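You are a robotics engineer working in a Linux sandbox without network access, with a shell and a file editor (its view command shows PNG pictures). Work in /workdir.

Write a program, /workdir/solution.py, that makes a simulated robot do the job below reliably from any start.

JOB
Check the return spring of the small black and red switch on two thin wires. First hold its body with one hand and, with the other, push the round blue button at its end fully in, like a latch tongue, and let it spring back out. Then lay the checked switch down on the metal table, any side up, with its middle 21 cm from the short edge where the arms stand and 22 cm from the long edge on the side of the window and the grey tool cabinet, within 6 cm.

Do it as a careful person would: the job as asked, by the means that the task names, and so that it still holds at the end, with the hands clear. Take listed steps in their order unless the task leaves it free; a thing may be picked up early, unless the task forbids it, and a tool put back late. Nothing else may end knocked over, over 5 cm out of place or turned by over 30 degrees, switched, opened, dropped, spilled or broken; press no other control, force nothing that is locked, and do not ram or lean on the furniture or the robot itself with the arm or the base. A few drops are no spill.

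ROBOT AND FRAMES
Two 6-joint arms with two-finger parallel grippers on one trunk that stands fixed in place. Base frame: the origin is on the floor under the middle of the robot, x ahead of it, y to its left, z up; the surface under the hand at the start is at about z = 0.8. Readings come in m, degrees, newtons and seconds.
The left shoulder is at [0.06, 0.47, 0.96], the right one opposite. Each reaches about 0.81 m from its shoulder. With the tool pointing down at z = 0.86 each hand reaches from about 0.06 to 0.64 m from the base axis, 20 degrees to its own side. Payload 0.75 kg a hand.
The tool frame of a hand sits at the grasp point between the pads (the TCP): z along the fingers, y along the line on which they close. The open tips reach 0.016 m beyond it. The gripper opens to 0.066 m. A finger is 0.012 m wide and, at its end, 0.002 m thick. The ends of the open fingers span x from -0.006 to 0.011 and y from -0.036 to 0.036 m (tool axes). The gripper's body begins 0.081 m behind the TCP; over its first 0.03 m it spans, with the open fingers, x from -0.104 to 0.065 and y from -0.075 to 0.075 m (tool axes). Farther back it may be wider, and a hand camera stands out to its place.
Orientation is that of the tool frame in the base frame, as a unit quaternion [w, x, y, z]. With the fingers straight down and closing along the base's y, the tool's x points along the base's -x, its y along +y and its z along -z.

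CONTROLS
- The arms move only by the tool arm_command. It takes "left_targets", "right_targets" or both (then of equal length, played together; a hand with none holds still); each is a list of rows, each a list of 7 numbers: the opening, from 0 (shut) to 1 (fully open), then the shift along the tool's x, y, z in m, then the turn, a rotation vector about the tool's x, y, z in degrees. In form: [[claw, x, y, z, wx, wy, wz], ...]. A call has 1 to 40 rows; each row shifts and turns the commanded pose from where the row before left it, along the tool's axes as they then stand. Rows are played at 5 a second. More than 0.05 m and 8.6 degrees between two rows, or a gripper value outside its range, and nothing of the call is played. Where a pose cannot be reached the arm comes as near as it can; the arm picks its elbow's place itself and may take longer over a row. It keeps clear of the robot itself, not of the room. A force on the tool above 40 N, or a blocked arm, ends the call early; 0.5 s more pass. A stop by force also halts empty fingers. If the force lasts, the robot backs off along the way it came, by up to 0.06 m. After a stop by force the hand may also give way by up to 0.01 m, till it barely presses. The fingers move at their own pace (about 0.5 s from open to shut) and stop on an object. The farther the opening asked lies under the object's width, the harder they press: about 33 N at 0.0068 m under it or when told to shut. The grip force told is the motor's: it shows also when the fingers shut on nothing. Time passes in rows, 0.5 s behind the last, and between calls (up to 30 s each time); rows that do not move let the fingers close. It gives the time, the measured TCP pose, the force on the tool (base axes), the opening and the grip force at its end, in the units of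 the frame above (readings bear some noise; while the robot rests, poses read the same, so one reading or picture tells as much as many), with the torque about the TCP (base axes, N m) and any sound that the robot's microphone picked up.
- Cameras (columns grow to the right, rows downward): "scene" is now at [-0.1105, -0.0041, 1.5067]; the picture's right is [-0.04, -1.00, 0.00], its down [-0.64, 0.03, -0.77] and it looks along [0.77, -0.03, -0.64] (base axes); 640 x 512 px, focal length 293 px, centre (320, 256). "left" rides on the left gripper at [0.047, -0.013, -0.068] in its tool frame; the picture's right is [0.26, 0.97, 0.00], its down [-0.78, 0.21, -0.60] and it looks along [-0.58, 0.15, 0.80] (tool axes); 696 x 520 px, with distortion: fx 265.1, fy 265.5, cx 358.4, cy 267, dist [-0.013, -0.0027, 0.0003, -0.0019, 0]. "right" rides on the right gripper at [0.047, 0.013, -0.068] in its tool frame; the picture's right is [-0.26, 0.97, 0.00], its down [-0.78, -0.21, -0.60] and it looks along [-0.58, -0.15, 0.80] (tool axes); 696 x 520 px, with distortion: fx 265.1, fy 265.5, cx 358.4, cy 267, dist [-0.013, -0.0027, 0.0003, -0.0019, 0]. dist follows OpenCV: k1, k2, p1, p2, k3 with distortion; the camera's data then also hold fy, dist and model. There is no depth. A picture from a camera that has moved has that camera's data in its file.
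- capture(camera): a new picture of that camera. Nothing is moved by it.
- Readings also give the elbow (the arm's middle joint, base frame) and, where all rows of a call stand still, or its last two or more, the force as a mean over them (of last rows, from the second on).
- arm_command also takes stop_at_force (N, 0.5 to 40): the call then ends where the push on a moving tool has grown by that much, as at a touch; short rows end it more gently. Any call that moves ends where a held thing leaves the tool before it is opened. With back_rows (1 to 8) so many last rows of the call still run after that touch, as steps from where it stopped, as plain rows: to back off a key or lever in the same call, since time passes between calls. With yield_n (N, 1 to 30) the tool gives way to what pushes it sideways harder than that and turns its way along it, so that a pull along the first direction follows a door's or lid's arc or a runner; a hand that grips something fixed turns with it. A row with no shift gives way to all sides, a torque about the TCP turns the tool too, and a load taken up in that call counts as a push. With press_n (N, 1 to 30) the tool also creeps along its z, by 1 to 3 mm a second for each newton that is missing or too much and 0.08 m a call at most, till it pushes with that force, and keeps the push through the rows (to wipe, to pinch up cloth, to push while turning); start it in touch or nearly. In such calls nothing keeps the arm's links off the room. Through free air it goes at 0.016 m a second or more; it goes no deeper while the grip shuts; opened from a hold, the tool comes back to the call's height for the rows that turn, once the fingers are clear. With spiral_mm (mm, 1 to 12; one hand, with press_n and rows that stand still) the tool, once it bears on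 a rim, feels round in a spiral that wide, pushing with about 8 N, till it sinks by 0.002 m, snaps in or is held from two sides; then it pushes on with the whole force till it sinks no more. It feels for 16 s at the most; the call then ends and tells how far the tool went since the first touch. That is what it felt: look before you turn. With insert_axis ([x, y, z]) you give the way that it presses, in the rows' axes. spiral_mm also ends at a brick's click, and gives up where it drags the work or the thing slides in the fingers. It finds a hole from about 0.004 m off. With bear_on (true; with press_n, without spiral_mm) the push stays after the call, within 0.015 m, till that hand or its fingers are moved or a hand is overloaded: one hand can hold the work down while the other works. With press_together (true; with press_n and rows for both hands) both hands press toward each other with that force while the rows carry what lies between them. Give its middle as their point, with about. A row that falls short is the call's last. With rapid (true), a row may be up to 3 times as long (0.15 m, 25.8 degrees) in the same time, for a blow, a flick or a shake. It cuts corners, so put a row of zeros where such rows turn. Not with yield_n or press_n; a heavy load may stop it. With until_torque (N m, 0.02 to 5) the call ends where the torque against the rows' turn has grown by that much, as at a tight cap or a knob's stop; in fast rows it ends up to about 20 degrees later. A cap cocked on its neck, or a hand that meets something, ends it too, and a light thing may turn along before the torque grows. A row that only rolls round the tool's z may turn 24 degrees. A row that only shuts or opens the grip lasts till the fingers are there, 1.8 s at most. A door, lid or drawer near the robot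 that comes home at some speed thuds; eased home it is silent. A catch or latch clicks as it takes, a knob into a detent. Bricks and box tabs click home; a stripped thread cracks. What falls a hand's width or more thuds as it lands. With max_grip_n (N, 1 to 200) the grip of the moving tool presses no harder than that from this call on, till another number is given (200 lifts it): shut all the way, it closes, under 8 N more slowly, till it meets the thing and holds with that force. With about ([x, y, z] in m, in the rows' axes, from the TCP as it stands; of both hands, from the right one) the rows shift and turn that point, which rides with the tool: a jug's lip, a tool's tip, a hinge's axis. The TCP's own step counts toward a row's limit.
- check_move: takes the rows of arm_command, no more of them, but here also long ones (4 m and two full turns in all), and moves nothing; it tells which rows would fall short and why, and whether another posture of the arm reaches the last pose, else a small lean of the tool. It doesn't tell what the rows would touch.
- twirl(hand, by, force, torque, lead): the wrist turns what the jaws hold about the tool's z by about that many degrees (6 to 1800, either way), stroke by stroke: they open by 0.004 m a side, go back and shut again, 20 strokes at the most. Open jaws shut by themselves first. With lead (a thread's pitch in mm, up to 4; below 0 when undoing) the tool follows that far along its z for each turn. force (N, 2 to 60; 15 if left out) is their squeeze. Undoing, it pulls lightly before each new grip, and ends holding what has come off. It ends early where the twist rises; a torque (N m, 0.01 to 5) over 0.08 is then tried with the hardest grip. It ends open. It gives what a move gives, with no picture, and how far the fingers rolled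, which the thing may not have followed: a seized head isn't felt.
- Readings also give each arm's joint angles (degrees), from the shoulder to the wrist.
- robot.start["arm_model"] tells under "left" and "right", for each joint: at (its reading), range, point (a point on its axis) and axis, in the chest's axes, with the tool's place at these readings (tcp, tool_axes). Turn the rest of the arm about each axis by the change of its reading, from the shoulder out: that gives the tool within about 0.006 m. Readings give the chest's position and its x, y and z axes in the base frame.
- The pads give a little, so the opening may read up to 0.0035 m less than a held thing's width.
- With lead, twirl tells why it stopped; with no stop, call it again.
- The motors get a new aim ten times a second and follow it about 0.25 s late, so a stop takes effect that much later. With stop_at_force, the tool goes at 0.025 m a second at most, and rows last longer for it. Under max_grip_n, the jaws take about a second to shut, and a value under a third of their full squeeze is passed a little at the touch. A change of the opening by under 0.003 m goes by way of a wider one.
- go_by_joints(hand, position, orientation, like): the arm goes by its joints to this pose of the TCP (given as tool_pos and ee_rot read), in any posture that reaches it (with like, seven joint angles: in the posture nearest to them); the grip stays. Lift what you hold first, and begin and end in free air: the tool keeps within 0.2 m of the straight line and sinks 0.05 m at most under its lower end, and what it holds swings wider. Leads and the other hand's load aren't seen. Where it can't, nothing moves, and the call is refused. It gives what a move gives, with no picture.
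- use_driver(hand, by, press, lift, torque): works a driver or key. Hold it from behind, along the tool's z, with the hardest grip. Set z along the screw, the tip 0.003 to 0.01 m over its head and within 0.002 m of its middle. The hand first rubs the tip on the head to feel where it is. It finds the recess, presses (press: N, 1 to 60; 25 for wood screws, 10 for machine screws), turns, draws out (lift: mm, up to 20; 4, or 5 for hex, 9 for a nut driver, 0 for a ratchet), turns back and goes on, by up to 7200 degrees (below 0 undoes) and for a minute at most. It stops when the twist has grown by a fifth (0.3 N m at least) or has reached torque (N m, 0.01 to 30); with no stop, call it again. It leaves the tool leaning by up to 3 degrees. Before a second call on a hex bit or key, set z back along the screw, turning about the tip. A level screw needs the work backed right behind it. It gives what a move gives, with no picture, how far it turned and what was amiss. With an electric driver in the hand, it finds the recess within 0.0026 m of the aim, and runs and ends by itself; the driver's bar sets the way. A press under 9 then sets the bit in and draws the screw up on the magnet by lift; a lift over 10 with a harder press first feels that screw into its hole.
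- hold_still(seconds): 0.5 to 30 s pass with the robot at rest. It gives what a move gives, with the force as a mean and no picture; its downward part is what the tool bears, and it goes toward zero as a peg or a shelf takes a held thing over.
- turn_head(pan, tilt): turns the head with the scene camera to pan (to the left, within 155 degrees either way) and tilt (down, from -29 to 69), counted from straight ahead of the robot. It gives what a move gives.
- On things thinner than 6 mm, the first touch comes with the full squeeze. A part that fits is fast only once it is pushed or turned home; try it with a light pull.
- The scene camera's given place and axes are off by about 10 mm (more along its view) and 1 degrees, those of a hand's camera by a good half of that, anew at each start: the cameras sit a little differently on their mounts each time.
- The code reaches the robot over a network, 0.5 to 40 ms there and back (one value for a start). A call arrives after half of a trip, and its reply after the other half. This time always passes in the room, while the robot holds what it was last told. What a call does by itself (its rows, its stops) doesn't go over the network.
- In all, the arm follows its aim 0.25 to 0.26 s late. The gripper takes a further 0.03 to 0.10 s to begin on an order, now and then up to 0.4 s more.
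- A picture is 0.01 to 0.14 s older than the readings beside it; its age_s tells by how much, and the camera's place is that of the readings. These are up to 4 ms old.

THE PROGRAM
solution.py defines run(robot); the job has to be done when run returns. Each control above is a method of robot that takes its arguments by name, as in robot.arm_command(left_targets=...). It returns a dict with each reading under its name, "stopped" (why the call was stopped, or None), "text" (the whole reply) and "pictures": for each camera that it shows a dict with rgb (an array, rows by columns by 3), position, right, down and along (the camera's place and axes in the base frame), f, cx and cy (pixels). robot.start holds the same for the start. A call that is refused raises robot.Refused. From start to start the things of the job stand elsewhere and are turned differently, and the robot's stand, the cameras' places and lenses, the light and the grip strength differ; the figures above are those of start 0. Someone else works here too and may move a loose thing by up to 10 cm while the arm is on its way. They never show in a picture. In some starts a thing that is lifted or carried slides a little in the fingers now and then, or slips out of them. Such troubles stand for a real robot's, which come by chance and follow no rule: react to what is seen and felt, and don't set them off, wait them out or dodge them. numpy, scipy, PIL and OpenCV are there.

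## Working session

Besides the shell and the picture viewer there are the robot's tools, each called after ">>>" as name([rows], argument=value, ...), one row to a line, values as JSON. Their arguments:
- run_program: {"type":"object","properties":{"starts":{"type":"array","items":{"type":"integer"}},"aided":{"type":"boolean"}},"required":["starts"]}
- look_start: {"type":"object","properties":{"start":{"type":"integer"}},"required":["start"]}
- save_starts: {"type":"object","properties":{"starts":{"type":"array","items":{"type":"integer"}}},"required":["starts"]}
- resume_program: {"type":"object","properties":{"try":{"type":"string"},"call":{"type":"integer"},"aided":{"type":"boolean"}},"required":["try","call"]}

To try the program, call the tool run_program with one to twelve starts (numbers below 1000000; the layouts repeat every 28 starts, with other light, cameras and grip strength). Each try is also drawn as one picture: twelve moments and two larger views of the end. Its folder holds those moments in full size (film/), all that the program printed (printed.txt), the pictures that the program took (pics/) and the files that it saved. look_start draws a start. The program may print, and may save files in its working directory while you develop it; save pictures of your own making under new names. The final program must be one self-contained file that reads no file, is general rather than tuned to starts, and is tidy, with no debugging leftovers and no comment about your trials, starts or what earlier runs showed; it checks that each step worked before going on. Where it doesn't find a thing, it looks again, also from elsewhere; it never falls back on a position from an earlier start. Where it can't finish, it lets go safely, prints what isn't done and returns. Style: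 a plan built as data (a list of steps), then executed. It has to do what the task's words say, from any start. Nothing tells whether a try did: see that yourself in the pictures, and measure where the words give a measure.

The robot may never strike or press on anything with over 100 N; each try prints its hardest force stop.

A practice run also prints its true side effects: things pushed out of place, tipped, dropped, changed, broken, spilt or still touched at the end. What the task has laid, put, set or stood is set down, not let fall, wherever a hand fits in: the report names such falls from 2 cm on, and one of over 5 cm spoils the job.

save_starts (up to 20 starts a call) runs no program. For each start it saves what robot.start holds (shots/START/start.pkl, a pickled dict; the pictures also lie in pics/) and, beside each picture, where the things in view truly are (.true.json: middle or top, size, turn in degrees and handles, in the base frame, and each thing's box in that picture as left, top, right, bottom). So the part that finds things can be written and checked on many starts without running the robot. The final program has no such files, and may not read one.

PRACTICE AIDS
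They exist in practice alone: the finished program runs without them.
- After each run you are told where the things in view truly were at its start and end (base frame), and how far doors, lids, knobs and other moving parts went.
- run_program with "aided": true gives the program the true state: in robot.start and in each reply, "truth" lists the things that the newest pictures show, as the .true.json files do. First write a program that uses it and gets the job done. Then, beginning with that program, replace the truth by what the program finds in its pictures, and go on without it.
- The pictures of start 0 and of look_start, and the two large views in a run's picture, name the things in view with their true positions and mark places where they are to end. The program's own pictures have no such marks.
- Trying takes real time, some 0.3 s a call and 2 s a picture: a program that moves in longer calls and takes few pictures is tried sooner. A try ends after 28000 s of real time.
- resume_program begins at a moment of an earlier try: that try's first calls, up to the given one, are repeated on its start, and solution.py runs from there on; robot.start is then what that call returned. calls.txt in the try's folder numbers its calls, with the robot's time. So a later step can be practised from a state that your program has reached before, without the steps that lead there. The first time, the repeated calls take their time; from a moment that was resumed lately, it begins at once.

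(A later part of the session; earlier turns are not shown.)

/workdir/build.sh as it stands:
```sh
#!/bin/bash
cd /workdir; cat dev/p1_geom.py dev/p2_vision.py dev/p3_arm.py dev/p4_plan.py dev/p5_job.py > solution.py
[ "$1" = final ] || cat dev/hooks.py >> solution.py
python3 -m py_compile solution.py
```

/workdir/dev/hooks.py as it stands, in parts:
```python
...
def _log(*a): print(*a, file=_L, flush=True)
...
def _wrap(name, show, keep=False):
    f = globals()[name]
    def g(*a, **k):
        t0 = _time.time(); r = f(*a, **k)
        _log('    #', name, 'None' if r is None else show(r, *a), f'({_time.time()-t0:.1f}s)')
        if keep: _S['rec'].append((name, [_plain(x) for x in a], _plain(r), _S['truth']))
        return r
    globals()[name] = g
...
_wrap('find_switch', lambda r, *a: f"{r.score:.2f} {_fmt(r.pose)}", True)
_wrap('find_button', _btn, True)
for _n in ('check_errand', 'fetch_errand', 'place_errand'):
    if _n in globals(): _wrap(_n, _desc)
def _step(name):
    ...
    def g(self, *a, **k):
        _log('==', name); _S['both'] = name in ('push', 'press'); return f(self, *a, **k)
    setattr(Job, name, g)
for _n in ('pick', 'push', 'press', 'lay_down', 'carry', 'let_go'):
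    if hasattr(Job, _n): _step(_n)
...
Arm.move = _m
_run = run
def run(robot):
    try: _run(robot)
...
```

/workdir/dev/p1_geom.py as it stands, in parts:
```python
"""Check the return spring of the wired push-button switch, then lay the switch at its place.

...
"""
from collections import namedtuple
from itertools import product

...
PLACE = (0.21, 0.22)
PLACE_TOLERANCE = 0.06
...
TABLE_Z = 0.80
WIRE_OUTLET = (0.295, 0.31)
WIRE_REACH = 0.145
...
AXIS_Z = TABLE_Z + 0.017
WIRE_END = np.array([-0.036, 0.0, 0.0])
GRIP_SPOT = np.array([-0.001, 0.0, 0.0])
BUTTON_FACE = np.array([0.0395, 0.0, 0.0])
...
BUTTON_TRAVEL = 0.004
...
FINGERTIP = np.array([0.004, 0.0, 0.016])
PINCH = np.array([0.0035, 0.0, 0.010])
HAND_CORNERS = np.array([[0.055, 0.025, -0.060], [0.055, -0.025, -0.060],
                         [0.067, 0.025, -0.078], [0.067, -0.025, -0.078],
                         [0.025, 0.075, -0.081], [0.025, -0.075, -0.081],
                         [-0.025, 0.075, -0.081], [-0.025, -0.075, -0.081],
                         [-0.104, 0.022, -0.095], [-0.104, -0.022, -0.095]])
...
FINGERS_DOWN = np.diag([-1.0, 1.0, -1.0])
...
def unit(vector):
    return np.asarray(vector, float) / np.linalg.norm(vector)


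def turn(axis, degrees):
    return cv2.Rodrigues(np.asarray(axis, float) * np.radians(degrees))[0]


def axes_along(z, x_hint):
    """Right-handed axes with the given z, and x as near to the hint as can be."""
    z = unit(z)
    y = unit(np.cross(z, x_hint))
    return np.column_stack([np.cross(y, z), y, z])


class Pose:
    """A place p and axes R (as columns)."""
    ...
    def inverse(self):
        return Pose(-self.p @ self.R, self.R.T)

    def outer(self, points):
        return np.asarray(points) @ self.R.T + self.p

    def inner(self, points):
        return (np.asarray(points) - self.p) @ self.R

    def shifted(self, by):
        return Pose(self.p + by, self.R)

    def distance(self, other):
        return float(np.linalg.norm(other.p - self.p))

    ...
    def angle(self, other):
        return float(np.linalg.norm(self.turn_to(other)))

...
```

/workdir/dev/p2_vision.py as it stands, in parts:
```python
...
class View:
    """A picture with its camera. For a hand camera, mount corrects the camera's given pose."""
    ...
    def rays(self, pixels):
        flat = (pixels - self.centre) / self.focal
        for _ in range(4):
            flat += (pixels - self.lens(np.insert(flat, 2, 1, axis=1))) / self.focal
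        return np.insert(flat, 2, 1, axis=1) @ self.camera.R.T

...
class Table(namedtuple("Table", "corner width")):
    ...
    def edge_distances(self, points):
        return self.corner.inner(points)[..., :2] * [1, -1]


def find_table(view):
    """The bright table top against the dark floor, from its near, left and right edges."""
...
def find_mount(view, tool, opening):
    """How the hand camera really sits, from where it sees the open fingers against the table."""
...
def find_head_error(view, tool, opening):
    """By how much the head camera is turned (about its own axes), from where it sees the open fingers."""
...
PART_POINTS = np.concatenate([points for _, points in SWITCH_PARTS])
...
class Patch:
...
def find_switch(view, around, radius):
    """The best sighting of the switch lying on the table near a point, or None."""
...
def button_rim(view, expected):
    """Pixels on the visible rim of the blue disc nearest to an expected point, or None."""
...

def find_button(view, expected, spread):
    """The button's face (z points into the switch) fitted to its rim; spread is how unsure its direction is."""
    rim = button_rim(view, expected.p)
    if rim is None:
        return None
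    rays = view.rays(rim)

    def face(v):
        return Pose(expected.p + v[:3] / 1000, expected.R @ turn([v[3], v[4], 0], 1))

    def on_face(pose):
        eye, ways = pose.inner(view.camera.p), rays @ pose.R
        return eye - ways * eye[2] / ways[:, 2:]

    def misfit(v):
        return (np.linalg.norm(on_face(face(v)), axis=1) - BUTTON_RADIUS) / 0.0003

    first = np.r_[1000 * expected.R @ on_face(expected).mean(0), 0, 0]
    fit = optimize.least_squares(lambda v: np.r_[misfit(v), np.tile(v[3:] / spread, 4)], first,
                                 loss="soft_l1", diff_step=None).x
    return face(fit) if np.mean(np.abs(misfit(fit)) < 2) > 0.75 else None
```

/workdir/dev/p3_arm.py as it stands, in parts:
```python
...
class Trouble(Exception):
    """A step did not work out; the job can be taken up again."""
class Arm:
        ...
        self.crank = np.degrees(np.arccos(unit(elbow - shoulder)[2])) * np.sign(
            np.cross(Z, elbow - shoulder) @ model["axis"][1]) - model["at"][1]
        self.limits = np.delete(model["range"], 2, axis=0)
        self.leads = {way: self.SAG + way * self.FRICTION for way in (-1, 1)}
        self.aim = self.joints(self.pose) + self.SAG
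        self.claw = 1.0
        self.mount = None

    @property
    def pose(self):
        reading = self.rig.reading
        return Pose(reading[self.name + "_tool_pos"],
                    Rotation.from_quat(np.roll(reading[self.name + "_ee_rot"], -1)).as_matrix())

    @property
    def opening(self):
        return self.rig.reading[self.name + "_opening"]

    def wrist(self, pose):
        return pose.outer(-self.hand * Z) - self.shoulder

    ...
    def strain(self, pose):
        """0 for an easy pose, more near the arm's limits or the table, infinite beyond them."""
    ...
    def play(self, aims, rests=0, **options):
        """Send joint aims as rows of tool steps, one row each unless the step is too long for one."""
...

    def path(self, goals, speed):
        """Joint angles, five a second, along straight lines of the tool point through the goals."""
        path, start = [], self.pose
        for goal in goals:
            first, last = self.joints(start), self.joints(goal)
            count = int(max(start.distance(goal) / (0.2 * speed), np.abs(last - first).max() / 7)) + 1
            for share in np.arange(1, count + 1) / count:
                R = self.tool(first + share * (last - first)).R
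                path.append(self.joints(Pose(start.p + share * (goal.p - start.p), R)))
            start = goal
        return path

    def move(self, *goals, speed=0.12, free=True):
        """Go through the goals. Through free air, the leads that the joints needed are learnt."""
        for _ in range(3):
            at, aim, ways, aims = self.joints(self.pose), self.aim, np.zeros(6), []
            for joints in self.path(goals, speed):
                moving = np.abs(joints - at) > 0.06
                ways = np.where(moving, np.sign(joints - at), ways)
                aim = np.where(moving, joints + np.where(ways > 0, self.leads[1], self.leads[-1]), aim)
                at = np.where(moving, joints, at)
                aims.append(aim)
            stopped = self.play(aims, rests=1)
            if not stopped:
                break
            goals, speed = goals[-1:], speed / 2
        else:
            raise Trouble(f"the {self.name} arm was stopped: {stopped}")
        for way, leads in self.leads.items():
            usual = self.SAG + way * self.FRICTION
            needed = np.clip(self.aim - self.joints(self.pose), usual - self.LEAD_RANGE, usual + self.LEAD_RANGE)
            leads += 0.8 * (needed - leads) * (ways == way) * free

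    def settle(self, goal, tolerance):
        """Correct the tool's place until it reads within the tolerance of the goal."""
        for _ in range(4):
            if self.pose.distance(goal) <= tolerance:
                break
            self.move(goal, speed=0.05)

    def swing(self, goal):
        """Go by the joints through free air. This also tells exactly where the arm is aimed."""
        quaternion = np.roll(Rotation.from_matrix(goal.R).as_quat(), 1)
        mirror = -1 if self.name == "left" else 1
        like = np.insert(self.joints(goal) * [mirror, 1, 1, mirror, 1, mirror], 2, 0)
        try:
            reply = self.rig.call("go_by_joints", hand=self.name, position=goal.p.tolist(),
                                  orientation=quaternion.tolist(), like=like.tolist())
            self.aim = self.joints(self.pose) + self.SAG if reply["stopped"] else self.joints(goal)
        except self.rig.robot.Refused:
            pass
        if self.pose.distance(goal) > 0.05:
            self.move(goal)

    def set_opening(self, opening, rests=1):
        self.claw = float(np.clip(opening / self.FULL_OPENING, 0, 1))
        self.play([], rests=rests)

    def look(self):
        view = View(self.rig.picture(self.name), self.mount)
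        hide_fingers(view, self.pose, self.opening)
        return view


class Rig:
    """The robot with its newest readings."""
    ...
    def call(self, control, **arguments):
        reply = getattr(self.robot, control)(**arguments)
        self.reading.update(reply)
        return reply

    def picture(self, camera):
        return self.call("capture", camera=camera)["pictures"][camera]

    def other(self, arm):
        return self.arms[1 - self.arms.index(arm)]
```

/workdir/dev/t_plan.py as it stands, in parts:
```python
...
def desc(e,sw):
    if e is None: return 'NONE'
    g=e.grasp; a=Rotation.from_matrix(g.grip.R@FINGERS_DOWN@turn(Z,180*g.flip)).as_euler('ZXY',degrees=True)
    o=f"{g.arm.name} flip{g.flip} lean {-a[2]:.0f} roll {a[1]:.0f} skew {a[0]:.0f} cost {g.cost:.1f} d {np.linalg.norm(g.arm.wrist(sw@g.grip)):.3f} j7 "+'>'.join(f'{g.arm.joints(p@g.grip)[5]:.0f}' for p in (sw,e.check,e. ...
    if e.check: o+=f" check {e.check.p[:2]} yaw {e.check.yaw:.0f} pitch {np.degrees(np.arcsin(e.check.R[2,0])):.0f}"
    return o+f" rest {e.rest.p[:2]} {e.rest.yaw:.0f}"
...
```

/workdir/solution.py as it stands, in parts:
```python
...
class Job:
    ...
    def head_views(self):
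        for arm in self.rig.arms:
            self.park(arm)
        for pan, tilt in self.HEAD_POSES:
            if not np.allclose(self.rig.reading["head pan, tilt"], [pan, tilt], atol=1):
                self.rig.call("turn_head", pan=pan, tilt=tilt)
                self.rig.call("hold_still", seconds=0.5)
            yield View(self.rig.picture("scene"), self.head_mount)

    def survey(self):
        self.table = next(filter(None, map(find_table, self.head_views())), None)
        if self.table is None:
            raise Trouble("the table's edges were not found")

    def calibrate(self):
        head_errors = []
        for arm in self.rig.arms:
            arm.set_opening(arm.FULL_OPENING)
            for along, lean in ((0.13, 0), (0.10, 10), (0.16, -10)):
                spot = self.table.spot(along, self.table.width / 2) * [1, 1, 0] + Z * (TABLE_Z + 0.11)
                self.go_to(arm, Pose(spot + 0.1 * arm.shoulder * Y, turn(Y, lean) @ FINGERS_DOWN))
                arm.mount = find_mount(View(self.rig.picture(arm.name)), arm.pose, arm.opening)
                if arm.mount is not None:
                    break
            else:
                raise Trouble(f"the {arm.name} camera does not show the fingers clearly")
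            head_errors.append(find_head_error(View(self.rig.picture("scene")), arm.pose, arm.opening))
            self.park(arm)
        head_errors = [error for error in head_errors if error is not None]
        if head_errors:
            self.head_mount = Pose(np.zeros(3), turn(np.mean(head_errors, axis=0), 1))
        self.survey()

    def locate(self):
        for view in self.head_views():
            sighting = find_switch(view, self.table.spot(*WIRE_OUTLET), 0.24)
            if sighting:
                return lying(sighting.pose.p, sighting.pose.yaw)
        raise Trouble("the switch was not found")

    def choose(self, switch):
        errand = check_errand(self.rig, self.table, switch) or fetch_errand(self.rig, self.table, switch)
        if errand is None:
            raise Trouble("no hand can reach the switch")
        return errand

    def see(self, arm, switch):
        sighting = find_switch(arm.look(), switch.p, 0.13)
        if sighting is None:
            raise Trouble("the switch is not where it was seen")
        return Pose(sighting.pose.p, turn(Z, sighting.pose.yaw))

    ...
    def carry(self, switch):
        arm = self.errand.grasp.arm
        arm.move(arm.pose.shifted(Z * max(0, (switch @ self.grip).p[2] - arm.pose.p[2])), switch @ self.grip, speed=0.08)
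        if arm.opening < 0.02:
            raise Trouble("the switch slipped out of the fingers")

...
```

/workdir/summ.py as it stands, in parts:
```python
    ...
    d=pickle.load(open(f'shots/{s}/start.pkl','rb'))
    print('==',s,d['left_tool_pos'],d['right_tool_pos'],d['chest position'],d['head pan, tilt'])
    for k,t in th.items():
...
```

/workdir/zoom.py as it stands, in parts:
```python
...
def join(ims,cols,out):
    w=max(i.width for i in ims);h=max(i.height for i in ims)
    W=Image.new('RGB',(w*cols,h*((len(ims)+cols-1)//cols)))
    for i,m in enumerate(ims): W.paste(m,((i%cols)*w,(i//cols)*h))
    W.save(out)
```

```bash
cd /workdir && python3 - <<'E'
import re
def sub(f,a,b,n=1):
    s=open(f).read(); assert s.count(a)>=1,(f,a); open(f,'w').write(s.replace(a,b) if n==0 else s.replace(a,b,n))
sub('dev/p1_geom.py','from collections import namedtuple\n','from collections import deque, namedtuple\nfrom contextlib import suppress\nfrom functools import partial\n')
sub('dev/p1_geom.py','''    @property
    def yaw(self):''','''    def near(self, other, distance, angle):
        return self.distance(other) < distance and self.angle(other) < angle

    @property
    def yaw(self):''')
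# arm
sub('dev/p3_arm.py','''    def wrist(self, pose):''','''    @property
    def holding(self):
        return self.claw == 0 and self.opening > 0.015

    def wrist(self, pose):''')
sub('dev/p3_arm.py','''    def path(self, goals, speed):
        """Joint angles, five a second, along straight lines of the tool point through the goals."""
        path, start = [], self.pose
        for goal in goals:
            first, last = self.joints(start), self.joints(goal)
            count = int(max(start.distance(goal) / (0.2 * speed), np.abs(last - first).max() / 7)) + 1
            for share in np.arange(1, count + 1) / count:
                R = self.tool(first + share * (last - first)).R
                path.append(self.joints(Pose(start.p + share * (goal.p - start.p), R)))
            start = goal
        return path
''','''    def between(self, start, goal, count):
        """Poses up to the goal, along a straight line of the tool point, with the wrist turning evenly."""
        places = np.linspace(start.p, goal.p, count + 1)
        joints = np.linspace(self.joints(start), self.joints(goal), count + 1)
        return [Pose(p, self.tool(angles).R) for p, angles in zip(places[1:], joints[1:])]

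    def path(self, goals, speed):
        """Joint angles, five a second, through the goals."""
        path, start = [], self.pose
        for goal in goals:
            widest_turn = np.abs(self.joints(goal) - self.joints(start)).max()
            count = int(max(start.distance(goal) / (0.2 * speed), widest_turn / 7)) + 1
            path += map(self.joints, self.between(start, goal, count))
            start = goal
        return path
''')
sub('dev/p3_arm.py','''        for _ in range(3):
            at, aim,''','''        held = self.holding
        for _ in range(3):
            at, aim,''')
sub('dev/p3_arm.py','''            if not stopped:
                break
''','''            if held and not self.holding:
                raise Trouble("the switch slipped out of the fingers")
            if not stopped:
                break
''')
sub('dev/p3_arm.py','''    def swing(self, goal):''','''    def press(self, shift):
        """Move the aim slowly on by a shift, so that the tool presses on whatever holds it back."""
        start = self.tool(self.aim)
        count = int(np.linalg.norm(shift) / 0.004) + 1
        return self.play([self.joints(pose) for pose in self.between(start, start.shifted(shift), count)], rests=1)

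    def swing(self, goal):''')
sub('dev/p3_arm.py','''    def other(self, arm):''','''    def heard(self, sound):
        return sound in self.reading["text"]

    def other(self, arm):''')
# vision
sub('dev/p2_vision.py','''def find_button(view, expected, spread):''','''def on_face(view, rays, face):
    """Where rays of a view meet the plane of the button's face, in the face's axes."""
    eye, ways = face.inner(view.camera.p), rays @ face.R
    return eye - ways * eye[2] / ways[:, 2:]


def find_button(view, expected, spread):''')
sub('dev/p2_vision.py','''    def on_face(pose):
        eye, ways = pose.inner(view.camera.p), rays @ pose.R
        return eye - ways * eye[2] / ways[:, 2:]

''','')
sub('dev/p2_vision.py','on_face(face(v))','on_face(view, rays, face(v))')
sub('dev/p2_vision.py','on_face(expected)','on_face(view, rays, expected)')
s=open('dev/p2_vision.py').read().rstrip('\n')+'''


def button_depth(view, face):
    """How deep the button seems to sit: seen aslant, its collar hides the near side of a sunk disc."""
    rim = on_face(view, view.rays(button_rim(view, face.p)), face)
    eye = face.inner(view.camera.p)
    toward = unit(eye * [1, 1, 0])
    hidden = np.ptp(rim @ np.cross(Z, toward)) - np.ptp(rim @ toward)
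    return hidden * abs(eye[2]) / (eye @ toward)


'''
open('dev/p2_vision.py','w').write(s)
E
cat > dev/p4_plan.py <<'E'
# ---------------------------------------------------------------- choosing grasps and poses

# A grasp: its cost, the arm, and the tool's pose in the switch's frame before (grip) and after (hold) it shuts.
Grasp = namedtuple("Grasp", "cost arm grip hold")
# What to do with a grasp: where to hold the switch for the check (or None), where to lay it,
# and whether that is its final place.
Errand = namedtuple("Errand", "cost grasp check rest final")

CARRY_HEIGHT = 0.035
HOVER = 0.055
STAND_OFF = 0.05


def lying(point, yaw):
    return Pose([point[0], point[1], AXIS_Z], turn(Z, yaw))


def backed(tool, distance):
    return tool.shifted(-distance * tool.R[:, 2])


def button_face(switch):
    """The button's face, with z pointing into the switch and x downward."""
    return Pose(switch.outer(BUTTON_FACE), axes_along(-switch.R[:, 0], -Z))


def pushing_tool(face, gap):
    """The tool with its shut fingertips a gap before the middle of the button."""
    return Pose(face.outer(-FINGERTIP - gap * Z), face.R)


def grip_pose(flip, lean, roll, skew):
    """The tool on the switch's body. It leans toward the wires' end; with flip its camera is on the button's side."""
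    R = turn(Z, skew) @ turn(X, roll) @ turn(Y, -lean) @ turn(Z, 180 * flip) @ FINGERS_DOWN
    grip = Pose(GRIP_SPOT - R @ PINCH, R)
    tips = grip.outer(FINGERTIP + list(product((-0.005, 0.005), (-0.035, 0.035), (0,))))
    return grip.shifted(Z * max(0, TABLE_Z + 0.005 - AXIS_Z - tips[:, 2].min()))


def squared(grip):
    """The tool's pose in the switch's frame once the pads have centred the switch and turned it square."""
    switch = grip.inverse()
    x, y = unit(switch.R[:, 0] * [1, 0, 1]), Y * np.sign(switch.R[1, 1])
    return Pose(switch.p * [1, 0, 1], np.column_stack([x, y, np.cross(x, y)])).inverse()


def room_to_push(hold):
    """The gap between the corners of the hand that holds and the hand that pushes."""
    pusher = pushing_tool(button_face(Pose(np.zeros(3), np.eye(3))), -BUTTON_TRAVEL)
    return np.linalg.norm(hold.outer(HAND_CORNERS) - pusher.outer(HAND_CORNERS)[:, None], axis=2).min()


def grip_choices(leans, rolls, skews):
    choices = []
    for flip, lean, roll, skew in product((0, 1), leans, rolls, skews):
        grip = grip_pose(flip, lean, roll, skew)
        choices.append(Grasp((lean / 60) ** 2 + (roll / 15) ** 2 + (skew / 20) ** 2, None, grip, squared(grip)))
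    return choices


FIRM_GRIPS = [choice for choice in grip_choices(range(-10, 41, 5), range(-10, 11, 5), [0])
              if room_to_push(choice.hold) > 0.055]
ANY_GRIPS = grip_choices(range(-52, 53, 4), range(-20, 21, 5), range(-30, 31, 10))


def by_cost(things):
    return sorted(things, key=lambda thing: thing.cost)


def cheapest(poses, cost):
    costs = [cost(pose) for pose in poses]
    return min(costs), poses[int(np.argmin(costs))]


def grasps(arms, switch, choices):
    """The grasps of a lying switch that the arms can make, cheapest first."""
    found = []
    for arm, choice in product(arms, choices):
        tool = switch @ choice.grip
        cost = choice.cost + arm.strain(tool)
        if cost < np.inf:
            cost += 0.5 * (arm.strain(backed(tool, HOVER)) + arm.strain(tool.shifted(0.01 * Z)))
        if cost < np.inf:
            found.append(choice._replace(cost=cost, arm=arm))
    return by_cost(found)


def wire_strain(table, switch):
    length = np.linalg.norm(switch.outer(WIRE_END) - table.spot(*WIRE_OUTLET))
    return np.inf if length > WIRE_REACH else (length / WIRE_REACH) ** 6


def spin_cost(grasp, start, end):
    """Long turns of the wrist twist the wires."""
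    first, last = grasp.arm.joints(start @ grasp.grip), grasp.arm.joints(end @ grasp.hold)
    return ((last[5] - first[5]) / 200) ** 2


def check_pose(table, grasp, pusher):
    """Where to hold the switch, low over the table, with its button raised toward the other hand."""
    toward = np.sign(pusher.shoulder[1])
    poses = [Pose(table.spot(along, across) + CARRY_HEIGHT * Z, turn(Z, toward * yaw) @ turn(Y, -pitch))
             for along, across, yaw, pitch in product((0.19, 0.22), (0.23, 0.27, 0.31, 0.35),
                                                      (90, 110, 130), (22, 32, 42))]

    def cost(switch):
        face = button_face(switch)
        return (wire_strain(table, switch) + 2 * grasp.arm.strain(switch @ grasp.hold)
                + 3 * pusher.strain(pushing_tool(face, -0.025)) + pusher.strain(pushing_tool(face, STAND_OFF))
                + 10 * max(0, 0.05 - grasp.hold.R[0, 2]) ** 2 + (switch.R[2, 0] - 0.53) ** 2)

    return cheapest(poses, cost)


def best_errand(errands):
    return next((errand for errand in by_cost(errands) if errand.cost < np.inf), None)


def check_errand(rig, table, switch):
    """A firm grasp from which the switch can be checked and then laid at its place, or None."""
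    place = table.spot(*PLACE)
    arms = [arm for arm in rig.arms if np.linalg.norm(place - arm.shoulder) < arm.upper + arm.fore + 0.1]
    errands = []
    for grasp in grasps(arms, switch, FIRM_GRIPS)[:12]:
        check_cost, check = check_pose(table, grasp, rig.other(grasp.arm))
        rest_cost, rest = cheapest([lying(place, check.yaw + yaw) for yaw in range(-90, 91, 15)],
                                   lambda pose: wire_strain(table, pose) + grasp.arm.strain(pose @ grasp.hold)
                                   + (pose.angle(check) / 120) ** 2)
        cost = grasp.cost + spin_cost(grasp, switch, check) + check_cost + rest_cost
        errands.append(Errand(cost, grasp, check, rest, True))
    return best_errand(errands)


def move_errand(rig, switch, rests, final):
    """Any grasp that brings the switch to one of the rests (a cost for each pose), or None."""
    errands = []
    for grasp in grasps(rig.arms, switch, ANY_GRIPS)[:60]:
        cost, rest = cheapest(list(rests), lambda pose: rests[pose] + grasp.arm.strain(pose @ grasp.hold)
                              + spin_cost(grasp, switch, pose))
        errands.append(Errand(grasp.cost + cost, grasp, None, rest, final))
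    return best_errand(errands)


def place_errand(rig, table, switch):
    """Lay the switch at its place."""
    poses = [lying(table.spot(*PLACE), yaw) for yaw in range(0, 360, 15)]
    return move_errand(rig, switch, {pose: wire_strain(table, pose) for pose in poses}, True)


def fetch_errand(rig, table, switch):
    """Bring the switch to where the hand nearest its place can take it firmly."""
    holder = min(rig.arms, key=lambda arm: np.linalg.norm(table.spot(*PLACE) - arm.shoulder))
    heading = -np.sign(holder.shoulder[1]) * 75
    square = [grip_pose(0, lean, 0, 0) for lean in (10, 20)]
    poses = [lying(table.spot(along, across), heading + yaw)
             for along, across, yaw in product((0.18, 0.21), (0.30, 0.34), range(-180, 180, 15))]
    rests = {pose: wire_strain(table, pose) + 2 * min(holder.strain(pose @ grip) for grip in square)
             + (pose.angle(lying(pose.p, heading)) / 150) ** 2 for pose in poses}
    return move_errand(rig, switch, rests, False)


E
cat > dev/p5_job.py <<'E'
# ---------------------------------------------------------------- the job

class Job:
    """What is known and done so far, and the actions that the steps of the plan are made of."""

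    HEAD_POSES = [(0, 48), (12, 55), (-12, 42)]
    CLEAR_Z = TABLE_Z + 0.16

    def __init__(self, robot):
        self.rig = Rig(robot)
        self.head_mount = self.table = None
        self.errand = self.hold = self.origin = None
        self.calibrated = self.checked = self.laid = self.confirmed = False
        self.lookouts = deque([partial(self.head_view, *pose) for pose in self.HEAD_POSES]
                              + [partial(self.hand_view, arm) for arm in self.rig.arms])

    @property
    def holder(self):
        return self.errand.grasp.arm

    @property
    def held(self):
        return self.errand is not None and self.errand.final and self.holder.holding

    # Moving an empty hand

    def rise(self, arm):
        if arm.pose.p[2] < self.CLEAR_Z - 0.03:
            away = backed(arm.pose, HOVER)
            arm.move(away, away.shifted(Z * max(0, self.CLEAR_Z - away.p[2])))

    def park(self, arm):
        spot = Pose(arm.shoulder * [1, 1.06, 1] + [0.24, 0, 0.09], FINGERS_DOWN)
        if arm.pose.distance(spot) > 0.05:
            self.rise(arm)
            arm.swing(spot)

    def go_to(self, arm, goal):
        if not arm.pose.near(goal, 0.05, 25):
            self.rise(arm)
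            away = backed(goal, 0.02)
            arm.swing(away.shifted(Z * max(0, self.CLEAR_Z - away.p[2])))
        arm.move(goal)

    def go_over_table(self, arm, along, height, lean=0):
        self.park(self.rig.other(arm))
        spot = self.table.spot(along, self.table.width / 2) + 0.1 * arm.shoulder * Y + height * Z
        self.go_to(arm, Pose(spot, turn(Y, lean) @ FINGERS_DOWN))

    # Looking

    def head_view(self, pan, tilt):
        for arm in self.rig.arms:
            self.park(arm)
        if not np.allclose(self.rig.reading["head pan, tilt"], [pan, tilt], atol=1):
            self.rig.call("turn_head", pan=pan, tilt=tilt)
            self.rig.call("hold_still", seconds=0.5)
        return View(self.rig.picture("scene"), self.head_mount)

    def hand_view(self, arm):
        self.go_over_table(arm, 0.16, 0.16)
        return arm.look()

    def survey(self):
        for pose in self.HEAD_POSES:
            table = find_table(self.head_view(*pose))
            if table:
                self.table = table
                return
        raise Trouble("the table's edges were not found")

    def calibrate(self):
        """Find how the cameras really sit, from how they see the open fingers over the table."""
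        head_errors = []
        for arm in self.rig.arms:
            arm.set_opening(arm.FULL_OPENING)
            for along, lean in ((0.13, 0), (0.10, 10), (0.16, -10)):
                self.go_over_table(arm, along, 0.093, lean)
                arm.mount = find_mount(View(self.rig.picture(arm.name)), arm.pose, arm.opening)
                if arm.mount:
                    break
            else:
                raise Trouble(f"the {arm.name} camera does not show the fingers clearly")
            head_errors.append(find_head_error(View(self.rig.picture("scene")), arm.pose, arm.opening))
        head_errors = [error for error in head_errors if error is not None]
        if head_errors:
            self.head_mount = Pose(np.zeros(3), turn(np.mean(head_errors, axis=0), 1))
        self.survey()
        self.calibrated = True

    def locate(self):
        """Where the switch lies, looking from one place after another until it is found."""
        for _ in range(len(self.lookouts)):
            sighting = find_switch(self.lookouts[0](), self.table.spot(*WIRE_OUTLET), 0.24)
            if sighting:
                return lying(sighting.pose.p, sighting.pose.yaw)
            self.lookouts.rotate(-1)
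        raise Trouble("the switch was not found")

    def see_switch(self, arm, expected):
        sighting = find_switch(arm.look(), expected.p, 0.13)
        if sighting is None:
            self.lookouts.rotate(-1)
            raise Trouble("the switch is not where it was seen")
        return lying(sighting.pose.p, sighting.pose.yaw)

    def see_button(self, pusher, expected, spread):
        """The button's face and how deep it seems to sit; if it doesn't show, look again from farther back."""
        for _ in range(3):
            view = pusher.look()
            self.check_hold()
            face = find_button(view, expected, spread)
            if face:
                return face, button_depth(view, face)
            pusher.move(backed(pusher.pose, 0.015), speed=0.05)
            spread = 20
        raise Trouble("the blue button was not found")

    # Taking, carrying and setting down

    def choose(self, switch):
        wanted = place_errand if self.checked else check_errand
        errand = wanted(self.rig, self.table, switch) or fetch_errand(self.rig, self.table, switch)
        if errand is None:
            self.lookouts.rotate(-1)
            raise Trouble("no hand can reach the switch")
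        return errand

    def straddle(self):
        """Bring a hand's open fingers round the switch's body, following the switch if it has moved."""
        switch = self.locate()
        self.errand = self.choose(switch)
        for _ in range(6):
            arm, grip = self.holder, self.errand.grasp.grip
            self.park(self.rig.other(arm))
            self.go_to(arm, backed(switch @ grip, HOVER))
            seen = self.see_switch(arm, switch)
            if seen.near(switch, 0.012, 10):
                switch = seen
                arm.move(backed(switch @ grip, 0.7 * HOVER), switch @ grip, speed=0.05)
                seen = self.see_switch(arm, switch)
                if seen.near(switch, 0.012, 12):
                    arm.settle(seen @ grip, 0.003)
                    if arm.pose.distance(seen @ grip) < 0.008:
                        return seen
                arm.move(backed(arm.pose, HOVER))
            if not seen.near(switch, 0.03, 20) or arm.strain(seen @ grip) == np.inf:
                self.errand = self.choose(seen)
            switch = seen
        raise Trouble("the fingers could not be set round the switch")

    def pick(self):
        self.origin = self.straddle()
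        self.holder.set_opening(0, rests=3)
        self.hold = squared(self.origin.inverse() @ self.holder.pose)
        if not 0.027 < self.holder.opening < (0.042 if self.errand.check else 0.055):
            self.holder.set_opening(self.holder.FULL_OPENING)
            raise Trouble("the fingers did not close squarely on the switch's body")

    def check_hold(self):
        if not self.holder.holding:
            raise Trouble("the switch slipped out of the fingers")

    def carry(self, switch):
        """Carry the switch low, on its short wires, yet with it and the hand clear of the table."""
        arm, goal = self.holder, switch @ self.hold
        outline = np.vstack([self.hold.inner(PART_POINTS), HAND_CORNERS])
        lifted = arm.pose.shifted(Z * max(0, goal.p[2] - arm.pose.p[2]))
        way = [pose.shifted(Z * max(0, TABLE_Z + 0.025 - pose.outer(outline)[:, 2].min()))
               for pose in arm.between(lifted, goal, 4)[:-1]]
        arm.move(lifted, *way, goal, speed=0.08)
        self.check_hold()

    def set_down(self, rest):
        arm, goal = self.holder, rest @ self.hold
        self.carry(rest.shifted(CARRY_HEIGHT * Z))
        arm.move(goal.shifted(-0.004 * Z), speed=0.04, free=False)
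        for _ in range(3):
            height = arm.pose.p[2]
            if height < goal.p[2] + 0.002 or arm.press(-0.005 * Z) or arm.pose.p[2] > height - 0.001:
                break
        arm.set_opening(arm.FULL_OPENING, rests=2)
        self.rise(arm)

    def take_hold(self):
        """Grip the switch's body; if it lies too awkwardly for that, first bring it to a better spot."""
        for _ in range(3):
            self.pick()
            if self.errand.final:
                return
            self.set_down(self.errand.rest)
        raise Trouble("the switch could not be brought to where a hand can hold it firmly")

    # Checking the spring

    def aim(self, pusher, face):
        """Bring the shut fingertips close before the middle of the button."""
        for gap, spread in [(0.02, 3)] + [(0.011, 1)] * 4:
            pusher.settle(pushing_tool(face, gap), 0.0015)
            face, _ = self.see_button(pusher, face, spread)
            tip = face.inner(pusher.pose.outer(FINGERTIP))
            if np.hypot(*tip[:2]) < 0.0025 and tip[2] > -0.014:
                return face
        raise Trouble("the fingertips could not be set before the button")

    def push_home(self, pusher, face):
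        """Push until the button has clicked and then sinks no more. Tells whether it did."""
        inward, steps_past_click = face.R[:, 2], 0
        pusher.move(pushing_tool(face, 0), speed=0.02, free=False)
        clicked = self.rig.heard("click")
        for _ in range(9):
            before = (pusher.pose.p - self.holder.pose.p) @ inward
            stopped = pusher.press(0.005 * inward)
            self.check_hold()
            sunk = (pusher.pose.p - self.holder.pose.p) @ inward - before
            steps_past_click += clicked
            clicked = clicked or self.rig.heard("click")
            if stopped or steps_past_click >= 2 and sunk < 0.0007:
                break
        return steps_past_click >= 2

    def check_spring(self):
        """Push the button fully in with the other hand, draw back, and see that it has come out again."""
        pusher = self.rig.other(self.holder)
        pusher.set_opening(0)
        self.carry(self.errand.check)
        face = button_face(self.holder.pose @ self.hold.inverse())
        try:
            self.go_to(pusher, pushing_tool(face, STAND_OFF))
            for _ in range(3):
                face, _ = self.see_button(pusher, face, 10)
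                if pusher.strain(pushing_tool(face, 0)) == np.inf:
                    raise Trouble("the switch sits askew in the fingers")
                pusher.move(pushing_tool(face, 0.03), speed=0.05)
                face, depth_before = self.see_button(pusher, face, 5)
                face = self.aim(pusher, face)
                pushed = self.push_home(pusher, face)
                pusher.move(backed(pusher.pose, 0.02), pushing_tool(face, 0.03), speed=0.04, free=False)
                face, depth_after = self.see_button(pusher, face, 0.5)
                if pushed and depth_after - depth_before < 0.6 * BUTTON_TRAVEL:
                    self.checked = True
                    return
            raise Trouble("the button did not spring back" if pushed else "the button did not go fully in")
        finally:
            self.park(pusher)
            pusher.set_opening(pusher.FULL_OPENING)

    # Finishing

    def lay_down(self):
        self.set_down(self.errand.rest)
        self.laid = True

    def confirm(self):
        miss = np.linalg.norm(self.table.edge_distances(self.locate().p) - PLACE)
        if miss > 0.6 * PLACE_TOLERANCE:
            self.laid = False
            raise Trouble(f"the switch lies {100 * miss:.0f} cm from its place")
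        for arm in self.rig.arms:
            self.park(arm)
        self.confirmed = True

    def let_go(self):
        """Put the switch back if it is held, open both hands and take them clear."""
        for arm in sorted(self.rig.arms, key=lambda arm: arm.holding):
            if arm.holding:
                with suppress(Trouble, self.rig.robot.Refused):
                    self.set_down(self.origin)
            with suppress(Trouble, self.rig.robot.Refused):
                arm.set_opening(arm.FULL_OPENING, rests=2)
                self.park(arm)


# ---------------------------------------------------------------- the plan

Step = namedtuple("Step", "what act done")

PLAN = [
    Step("find the table", Job.survey, lambda job: job.table is not None),
    Step("calibrate the cameras", Job.calibrate, lambda job: job.calibrated),
    Step("hold the switch's body", Job.take_hold, lambda job: job.held or job.laid),
    Step("push the blue button in and let it spring back", Job.check_spring, lambda job: job.checked),
    Step("lay the switch at its place", Job.lay_down, lambda job: job.laid),
    Step("see it lie there with the hands clear", Job.confirm, lambda job: job.confirmed),
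]
ATTEMPTS = 10


def run(robot):
    """Carry out the plan; after any trouble, let go and take up the steps that are still open."""
    job = Job(robot)
    for _ in range(ATTEMPTS):
        try:
            for step in PLAN:
                if not step.done(job):
                    step.act(job)
        except (Trouble, robot.Refused) as trouble:
            print(f"Could not {step.what}: {trouble}.")
            job.let_go()
        else:
            print("Done: the button went fully in and sprang back, and the switch lies at its place.")
            return
    print("Not done: " + "; ".join(step.what for step in PLAN if not step.done(job)) + ".")
E
python3 - <<'E'
s=open('/workdir/dev/hooks.py').read()
s=s.replace("_S['both'] = name in ('push', 'press')","_S['both'] = name in ('push_home',)")
s=s.replace("('pick', 'push', 'press', 'lay_down', 'carry', 'let_go')","('pick', 'push_home', 'aim', 'set_down', 'carry', 'let_go', 'confirm', 'check_spring')")
s=s.replace("_wrap('find_button', _btn, True)","_wrap('find_button', _btn, True)\n_wrap('button_depth', lambda r, *a: f'{1000*r:.1f}')")
s=s.replace("_run = run\n","_print = print\ndef print(*a, **k):\n    _print(*a, **k)\n    if 'file' not in k: _log('PRINT', *a)\n_run = run\n")
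open('/workdir/dev/hooks.py','w').write(s)
s=open('/workdir/dev/t_plan.py').read()
s=s.replace("g=e.grasp;","g=e.grasp; flip=int(g.grip.R[1,1]<0);").replace("g.flip","flip")
open('/workdir/dev/t_plan.py','w').write(s)
E
./build.sh && python3 dev/t_plan.py
cat > lg.sh <<'E'
#!/bin/bash
# lg.sh RUN [from-regex] [to-regex]
sed -n "/${2:-== pick}/,/${3:-zzzz}/p" /workdir/runs/$1/log.txt | sed 's/  */ /g; s/\. / /g; s/arm_com //; s/\[ /[/g; s/ \]/]/g; s/\.\]/]/g' | grep -v " capture " | cut -c1-${W:-170}
E
chmod +x lg.sh
```

```text
0 0.1 [ 0.58 -0.05] 180.0 FETCH right flip1 lean -36 roll 0 skew -0 cost 0.4 d 0.577 j7 61>19 rest [0.45 0.06] -135
      left flip1 lean 5 roll 0 skew -0 cost 0.0 d 0.569 j7 -88>-102>-61 check [0.49 0.05] yaw -90 pitch 32 rest [0.48 0.18] -150 1.2
1 -0.1 [0.58 0.03] 24.0 right flip0 lean 40 roll 5 skew -0 cost 1.1 d 0.590 j7 33>-112>-84 check [ 0.49 -0.07] yaw 90 pitch 22 rest [ 0.48 -0.02] 105 0.2
2 0.05 [0.58 0.17] 45.0 left flip0 lean 10 roll -5 skew 0 cost 0.2 d 0.577 j7 -80>74>114 check [0.49 0.  ] yaw -90 pitch 32 rest [0.48 0.13] -150 0.3
3 0.15 [0.57 0.02] 94.0 FETCH left flip0 lean -36 roll -5 skew -0 cost 0.6 d 0.582 j7 -112>67 rest [0.48 0.15] -120
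      left flip1 lean 5 roll 0 skew -0 cost 0.0 d 0.530 j7 -93>-94>-55 check [0.49 0.1 ] yaw -90 pitch 32 rest [0.48 0.23] -150 1.3
4 0.1 [ 0.59 -0.05] -174.0 FETCH right flip1 lean -36 roll 0 skew -0 cost 0.4 d 0.580 j7 52>19 rest [0.45 0.06] -135
      left flip1 lean 5 roll 0 skew -0 cost 0.0 d 0.569 j7 -88>-102>-61 check [0.49 0.05] yaw -90 pitch 32 rest [0.48 0.18] -150 1.2
5 0.0 [ 0.62 -0.13] -13.0 FETCH right flip1 lean 36 roll 0 skew -0 cost 0.4 d 0.570 j7 -111>-95 rest [0.48 0.  ] -15
      left flip0 lean 20 roll 0 skew -0 cost 0.1 d 0.576 j7 -42>83>102 check [ 0.49 -0.05] yaw -90 pitch 32 rest [0.48 0.08] -135 1.2
6 -0.1 [ 0.61 -0.19] 72.0 right flip1 lean 20 roll 0 skew -0 cost 0.1 d 0.573 j7 124>90>125 check [ 0.49 -0.07] yaw 90 pitch 22 rest [ 0.48 -0.02] 90 0.3
7 -0.1 [ 0.66 -0.21] 51.0 right flip1 lean 25 roll 0 skew -0 cost 0.2 d 0.573 j7 141>82>106 check [ 0.49 -0.07] yaw 90 pitch 22 rest [ 0.48 -0.02] 105 0.3
8 -0.1 [ 0.64 -0.17] 91.0 right flip1 lean 30 roll -10 skew -0 cost 0.8 d 0.582 j7 95>60>94 check [ 0.49 -0.07] yaw 90 pitch 22 rest [ 0.48 -0.02] 105 0.3
9 0.1 [0.41 0.07] -112.0 left flip1 lean 20 roll 0 skew -0 cost 0.1 d 0.502 j7 -97>-85>-38 check [0.49 0.05] yaw -110 pitch 22 rest [0.48 0.18] -170 0.3
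10 0.05 [ 0.53 -0.03] -98.0 left flip0 lean 40 roll 10 skew 0 cost 1.1 d 0.584 j7 80>123>130 check [0.49 0.04] yaw -110 pitch 22 rest [0.48 0.13] -140 0.2
11 0.1 [0.47 0.06] -159.0 left flip1 lean -0 roll 5 skew -0 cost 0.1 d 0.569 j7 -64>-110>-62 check [0.49 0.05] yaw -90 pitch 32 rest [0.48 0.18] -150 0.3
12 0.1 [0.5  0.07] 84.0 left flip1 lean -5 roll -5 skew -0 cost 0.1 d 0.571 j7 54>-114>-69 check [0.49 0.05] yaw -90 pitch 32 rest [0.48 0.18] -150 0.3
13 0.05 [ 0.58 -0.1 ] -79.0 FETCH right flip0 lean -28 roll 5 skew -10 cost 0.6 d 0.578 j7 106>133 rest [0.48 0.01] -90
      left flip1 lean 20 roll 0 skew -0 cost 0.1 d 0.572 j7 -127>-87>-55 check [0.49 0.04] yaw -110 pitch 22 rest [0.48 0.13] -155 1.1
14 0.1 [0.58 0.23] -31.0 left flip0 lean 10 roll 0 skew -0 cost 0.0 d 0.544 j7 7>85>122 check [0.49 0.05] yaw -90 pitch 32 rest [0.48 0.18] -150 0.3
15 0.0 [0.67 0.07] 27.0 FETCH left flip0 lean 44 roll -15 skew -20 cost 3.2 d 0.591 j7 -71>49 rest [0.48 0.  ] -30
      left flip0 lean 20 roll 0 skew -0 cost 0.1 d 0.568 j7 -24>83>102 check [ 0.49 -0.05] yaw -90 pitch 32 rest [0.48 0.08] -135 1.0
16 0.0 [ 0.61 -0.15] -104.0 FETCH right flip0 lean -32 roll 0 skew -0 cost 0.3 d 0.565 j7 111>103 rest [0.48 0.  ] -75
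      left flip1 lean 20 roll 0 skew -0 cost 0.1 d 0.566 j7 -145>-113>-77 check [ 0.49 -0.05] yaw -90 pitch 22 rest [0.48 0.08] -135 1.2
17 0.15 [ 0.64 -0.01] -67.0 FETCH left flip0 lean 48 roll 15 skew 10 cost 3.6 d 0.593 j7 30>137 rest [0.48 0.11] -90
      left flip1 lean 5 roll 0 skew -0 cost 0.0 d 0.543 j7 -127>-94>-55 check [0.49 0.1 ] yaw -90 pitch 32 rest [0.48 0.23] -150 0.7
[(np.float64(11.221855732746315), np.float64(0.30580459447169855), np.float64(0.3000728411569431), np.float64(0.19981203667447062)), (np.float64(11.22487736842584), np.float64(0.30588587741182166), np.float64(0.30002423235465503), np.float64(0.19971534743228925))]
```

>>> run_program(starts=[0,1,2], aided=true)

```text
start 0: the program ran to its end; ended at 290 s after 199 calls; force stops 0; side effects: none; picture: runs/006_start0/film.png
truly, at the start (base frame, m): panel push button middle [0.577, -0.053, 0.817], turned 180.0 degrees; blue button middle [0.541, -0.051, 0.816], slid to -0.0 (shut 0.0, open 0.004); aluminium plate top [0.4, 0.1, 0.8], turned 90.0 degrees; paper slip middle [0.373, 0.072, 0.8], its own corners [[0.407, 0.03, 0.8], [0.4, 0.119, 0.8], [0.34, 0.115, 0.8], [0.347, 0.025, 0.8]], 100% lying open; felt pen cap middle [0.371, 0.223, 0.806], turned 37.0 degrees; slim felt pen middle [0.336, 0.268, 0.806], turned 37.0 degrees; screwdriver middle [0.327, -0.247, 0.808], turned -54.0 degrees; ruler middle [0.5, -0.18, 0.801], turned 180.0 degrees; button wire middle [0.592, 0.016, 0.816]; pendant cable middle [0.521, 0.028, 0.729]; button wire middle [0.615, 0.03, 0.807]
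truly, at the end (base frame, m): panel push button middle [0.577, -0.053, 0.817], turned 180.0 degrees; aluminium plate top [0.4, 0.1, 0.8], turned 90.0 degrees; slim felt pen middle [0.336, 0.268, 0.806], turned 37.0 degrees; screwdriver middle [0.327, -0.247, 0.808], turned -54.0 degrees; felt pen cap middle [0.371, 0.223, 0.806], turned 37.0 degrees; ruler middle [0.5, -0.18, 0.801], turned 180.0 degrees
truly, parts that move: blue button slides from 0 (shut) to 4 (open) mm: -0 at the start, -0 to -0 on the way, -0 at the end
Could not hold the switch's body: the switch is not where it was seen.
Could not hold the switch's body: the switch is not where it was seen.
Could not hold the switch's body: the switch is not where it was seen.
Could not hold the switch's body: the switch is not where it was seen.
Could not hold the switch's body: the fingers could not be set round the switch.
Could not hold the switch's body: no hand can reach the switch.
Could not hold the switch's body: the fingers could not be set round the switch.
Could not hold the switch's body: the switch is not where it was seen.
Could not hold the switch's body: no hand can reach the switch.
Could not hold the switch's body: the fingers could not be set round the switch.
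Not done: hold the switch's body; push the blue button in and let it spring back; lay the switch at its place; see it lie there with the hands clear.

start 1: the program ran to its end; ended at 167 s after 144 calls; force stops 0; side effects: none; picture: runs/006_start1/film.png
truly, at the start (base frame, m): panel push button middle [0.58, 0.027, 0.817], turned 24.0 degrees; aluminium plate top [0.4, -0.1, 0.8], turned 90.0 degrees; slim felt pen middle [0.336, 0.068, 0.806], turned 37.0 degrees; felt pen cap middle [0.371, 0.023, 0.806], turned 37.0 degrees; paper slip middle [0.374, -0.127, 0.8], its own corners [[0.407, -0.17, 0.8], [0.4, -0.08, 0.8], [0.34, -0.085, 0.8], [0.347, -0.174, 0.8]], 100% lying open; button wire middle [0.528, -0.039, 0.807]; button wire middle [0.563, -0.046, 0.821]; screwdriver middle [0.327, -0.447, 0.808], turned -54.0 degrees; pendant cable middle [0.521, -0.171, 0.729]; ruler middle [0.5, -0.38, 0.801], turned -180.0 degrees
truly, at the end (base frame, m): panel push button middle [0.475, -0.015, 0.817], turned 105.0 degrees; blue button middle [0.467, 0.02, 0.816], slid to -0.0 (shut 0.0, open 0.004); aluminium plate top [0.4, -0.1, 0.8], turned 90.0 degrees; screwdriver middle [0.327, -0.447, 0.808], turned -54.0 degrees; ruler middle [0.5, -0.38, 0.801], turned -180.0 degrees; paper slip middle [0.374, -0.127, 0.8], its own corners [[0.407, -0.17, 0.8], [0.4, -0.08, 0.8], [0.34, -0.085, 0.8], [0.347, -0.174, 0.8]], 100% lying open
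truly, parts that move: emergency stop button slides from 0 (shut) to 5 (open) mm: 0 at the start, 0 to 0 on the way, 0 at the end; pendant run key slides from 0 (shut) to 2 (open) mm: -0 at the start, -0 to -0 on the way, -0 at the end; blue button slides from 0 (shut) to 4 (open) mm: -0 at the start, -0 to 4 on the way, -0 at the end
Could not push the blue button in and let it spring back: the button did not spring back.
Done: the button went fully in and sprang back, and the switch lies at its place.

start 2: the program ran to its end; ended at 78 s after 58 calls; force stops 0; side effects: none; picture: runs/006_start2/film.png
truly, at the start (base frame, m): panel push button middle [0.582, 0.175, 0.818], turned 45.0 degrees; aluminium plate top [0.4, 0.05, 0.8], turned 90.0 degrees; screwdriver middle [0.327, -0.297, 0.808], turned -54.0 degrees; paper slip middle [0.373, 0.022, 0.8], its own corners [[0.407, -0.02, 0.8], [0.4, 0.069, 0.8], [0.34, 0.065, 0.8], [0.347, -0.025, 0.8]], 100% lying open; ruler middle [0.5, -0.23, 0.801], turned 180.0 degrees; pendant cable middle [0.521, -0.022, 0.729]; felt pen cap middle [0.371, 0.173, 0.806], turned 37.0 degrees; button wire middle [0.527, 0.101, 0.808]; button wire middle [0.594, 0.103, 0.805]; slim felt pen middle [0.336, 0.218, 0.806], turned 37.0 degrees
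truly, at the end (base frame, m): panel push button middle [0.496, 0.12, 0.818], turned -156.0 degrees; blue button middle [0.463, 0.107, 0.815], slid to -0.0 (shut 0.0, open 0.004); aluminium plate top [0.4, 0.05, 0.8], turned 90.0 degrees; screwdriver middle [0.327, -0.297, 0.808], turned -54.0 degrees; slim felt pen middle [0.336, 0.218, 0.806], turned 37.0 degrees; ruler middle [0.5, -0.23, 0.801], turned 180.0 degrees; felt pen cap middle [0.371, 0.173, 0.806], turned 37.0 degrees
truly, parts that move: emergency stop button slides from 0 (shut) to 5 (open) mm: 0 at the start, 0 to 0 on the way, 0 at the end; pendant minus key slides from 0 (shut) to 2 (open) mm: -0 at the start, -0 to -0 on the way, -0 at the end; blue button slides from 0 (shut) to 4 (open) mm: -0 at the start, -0 to 4 on the way, -0 at the end
Done: the button went fully in and sprang back, and the switch lies at its place.
```

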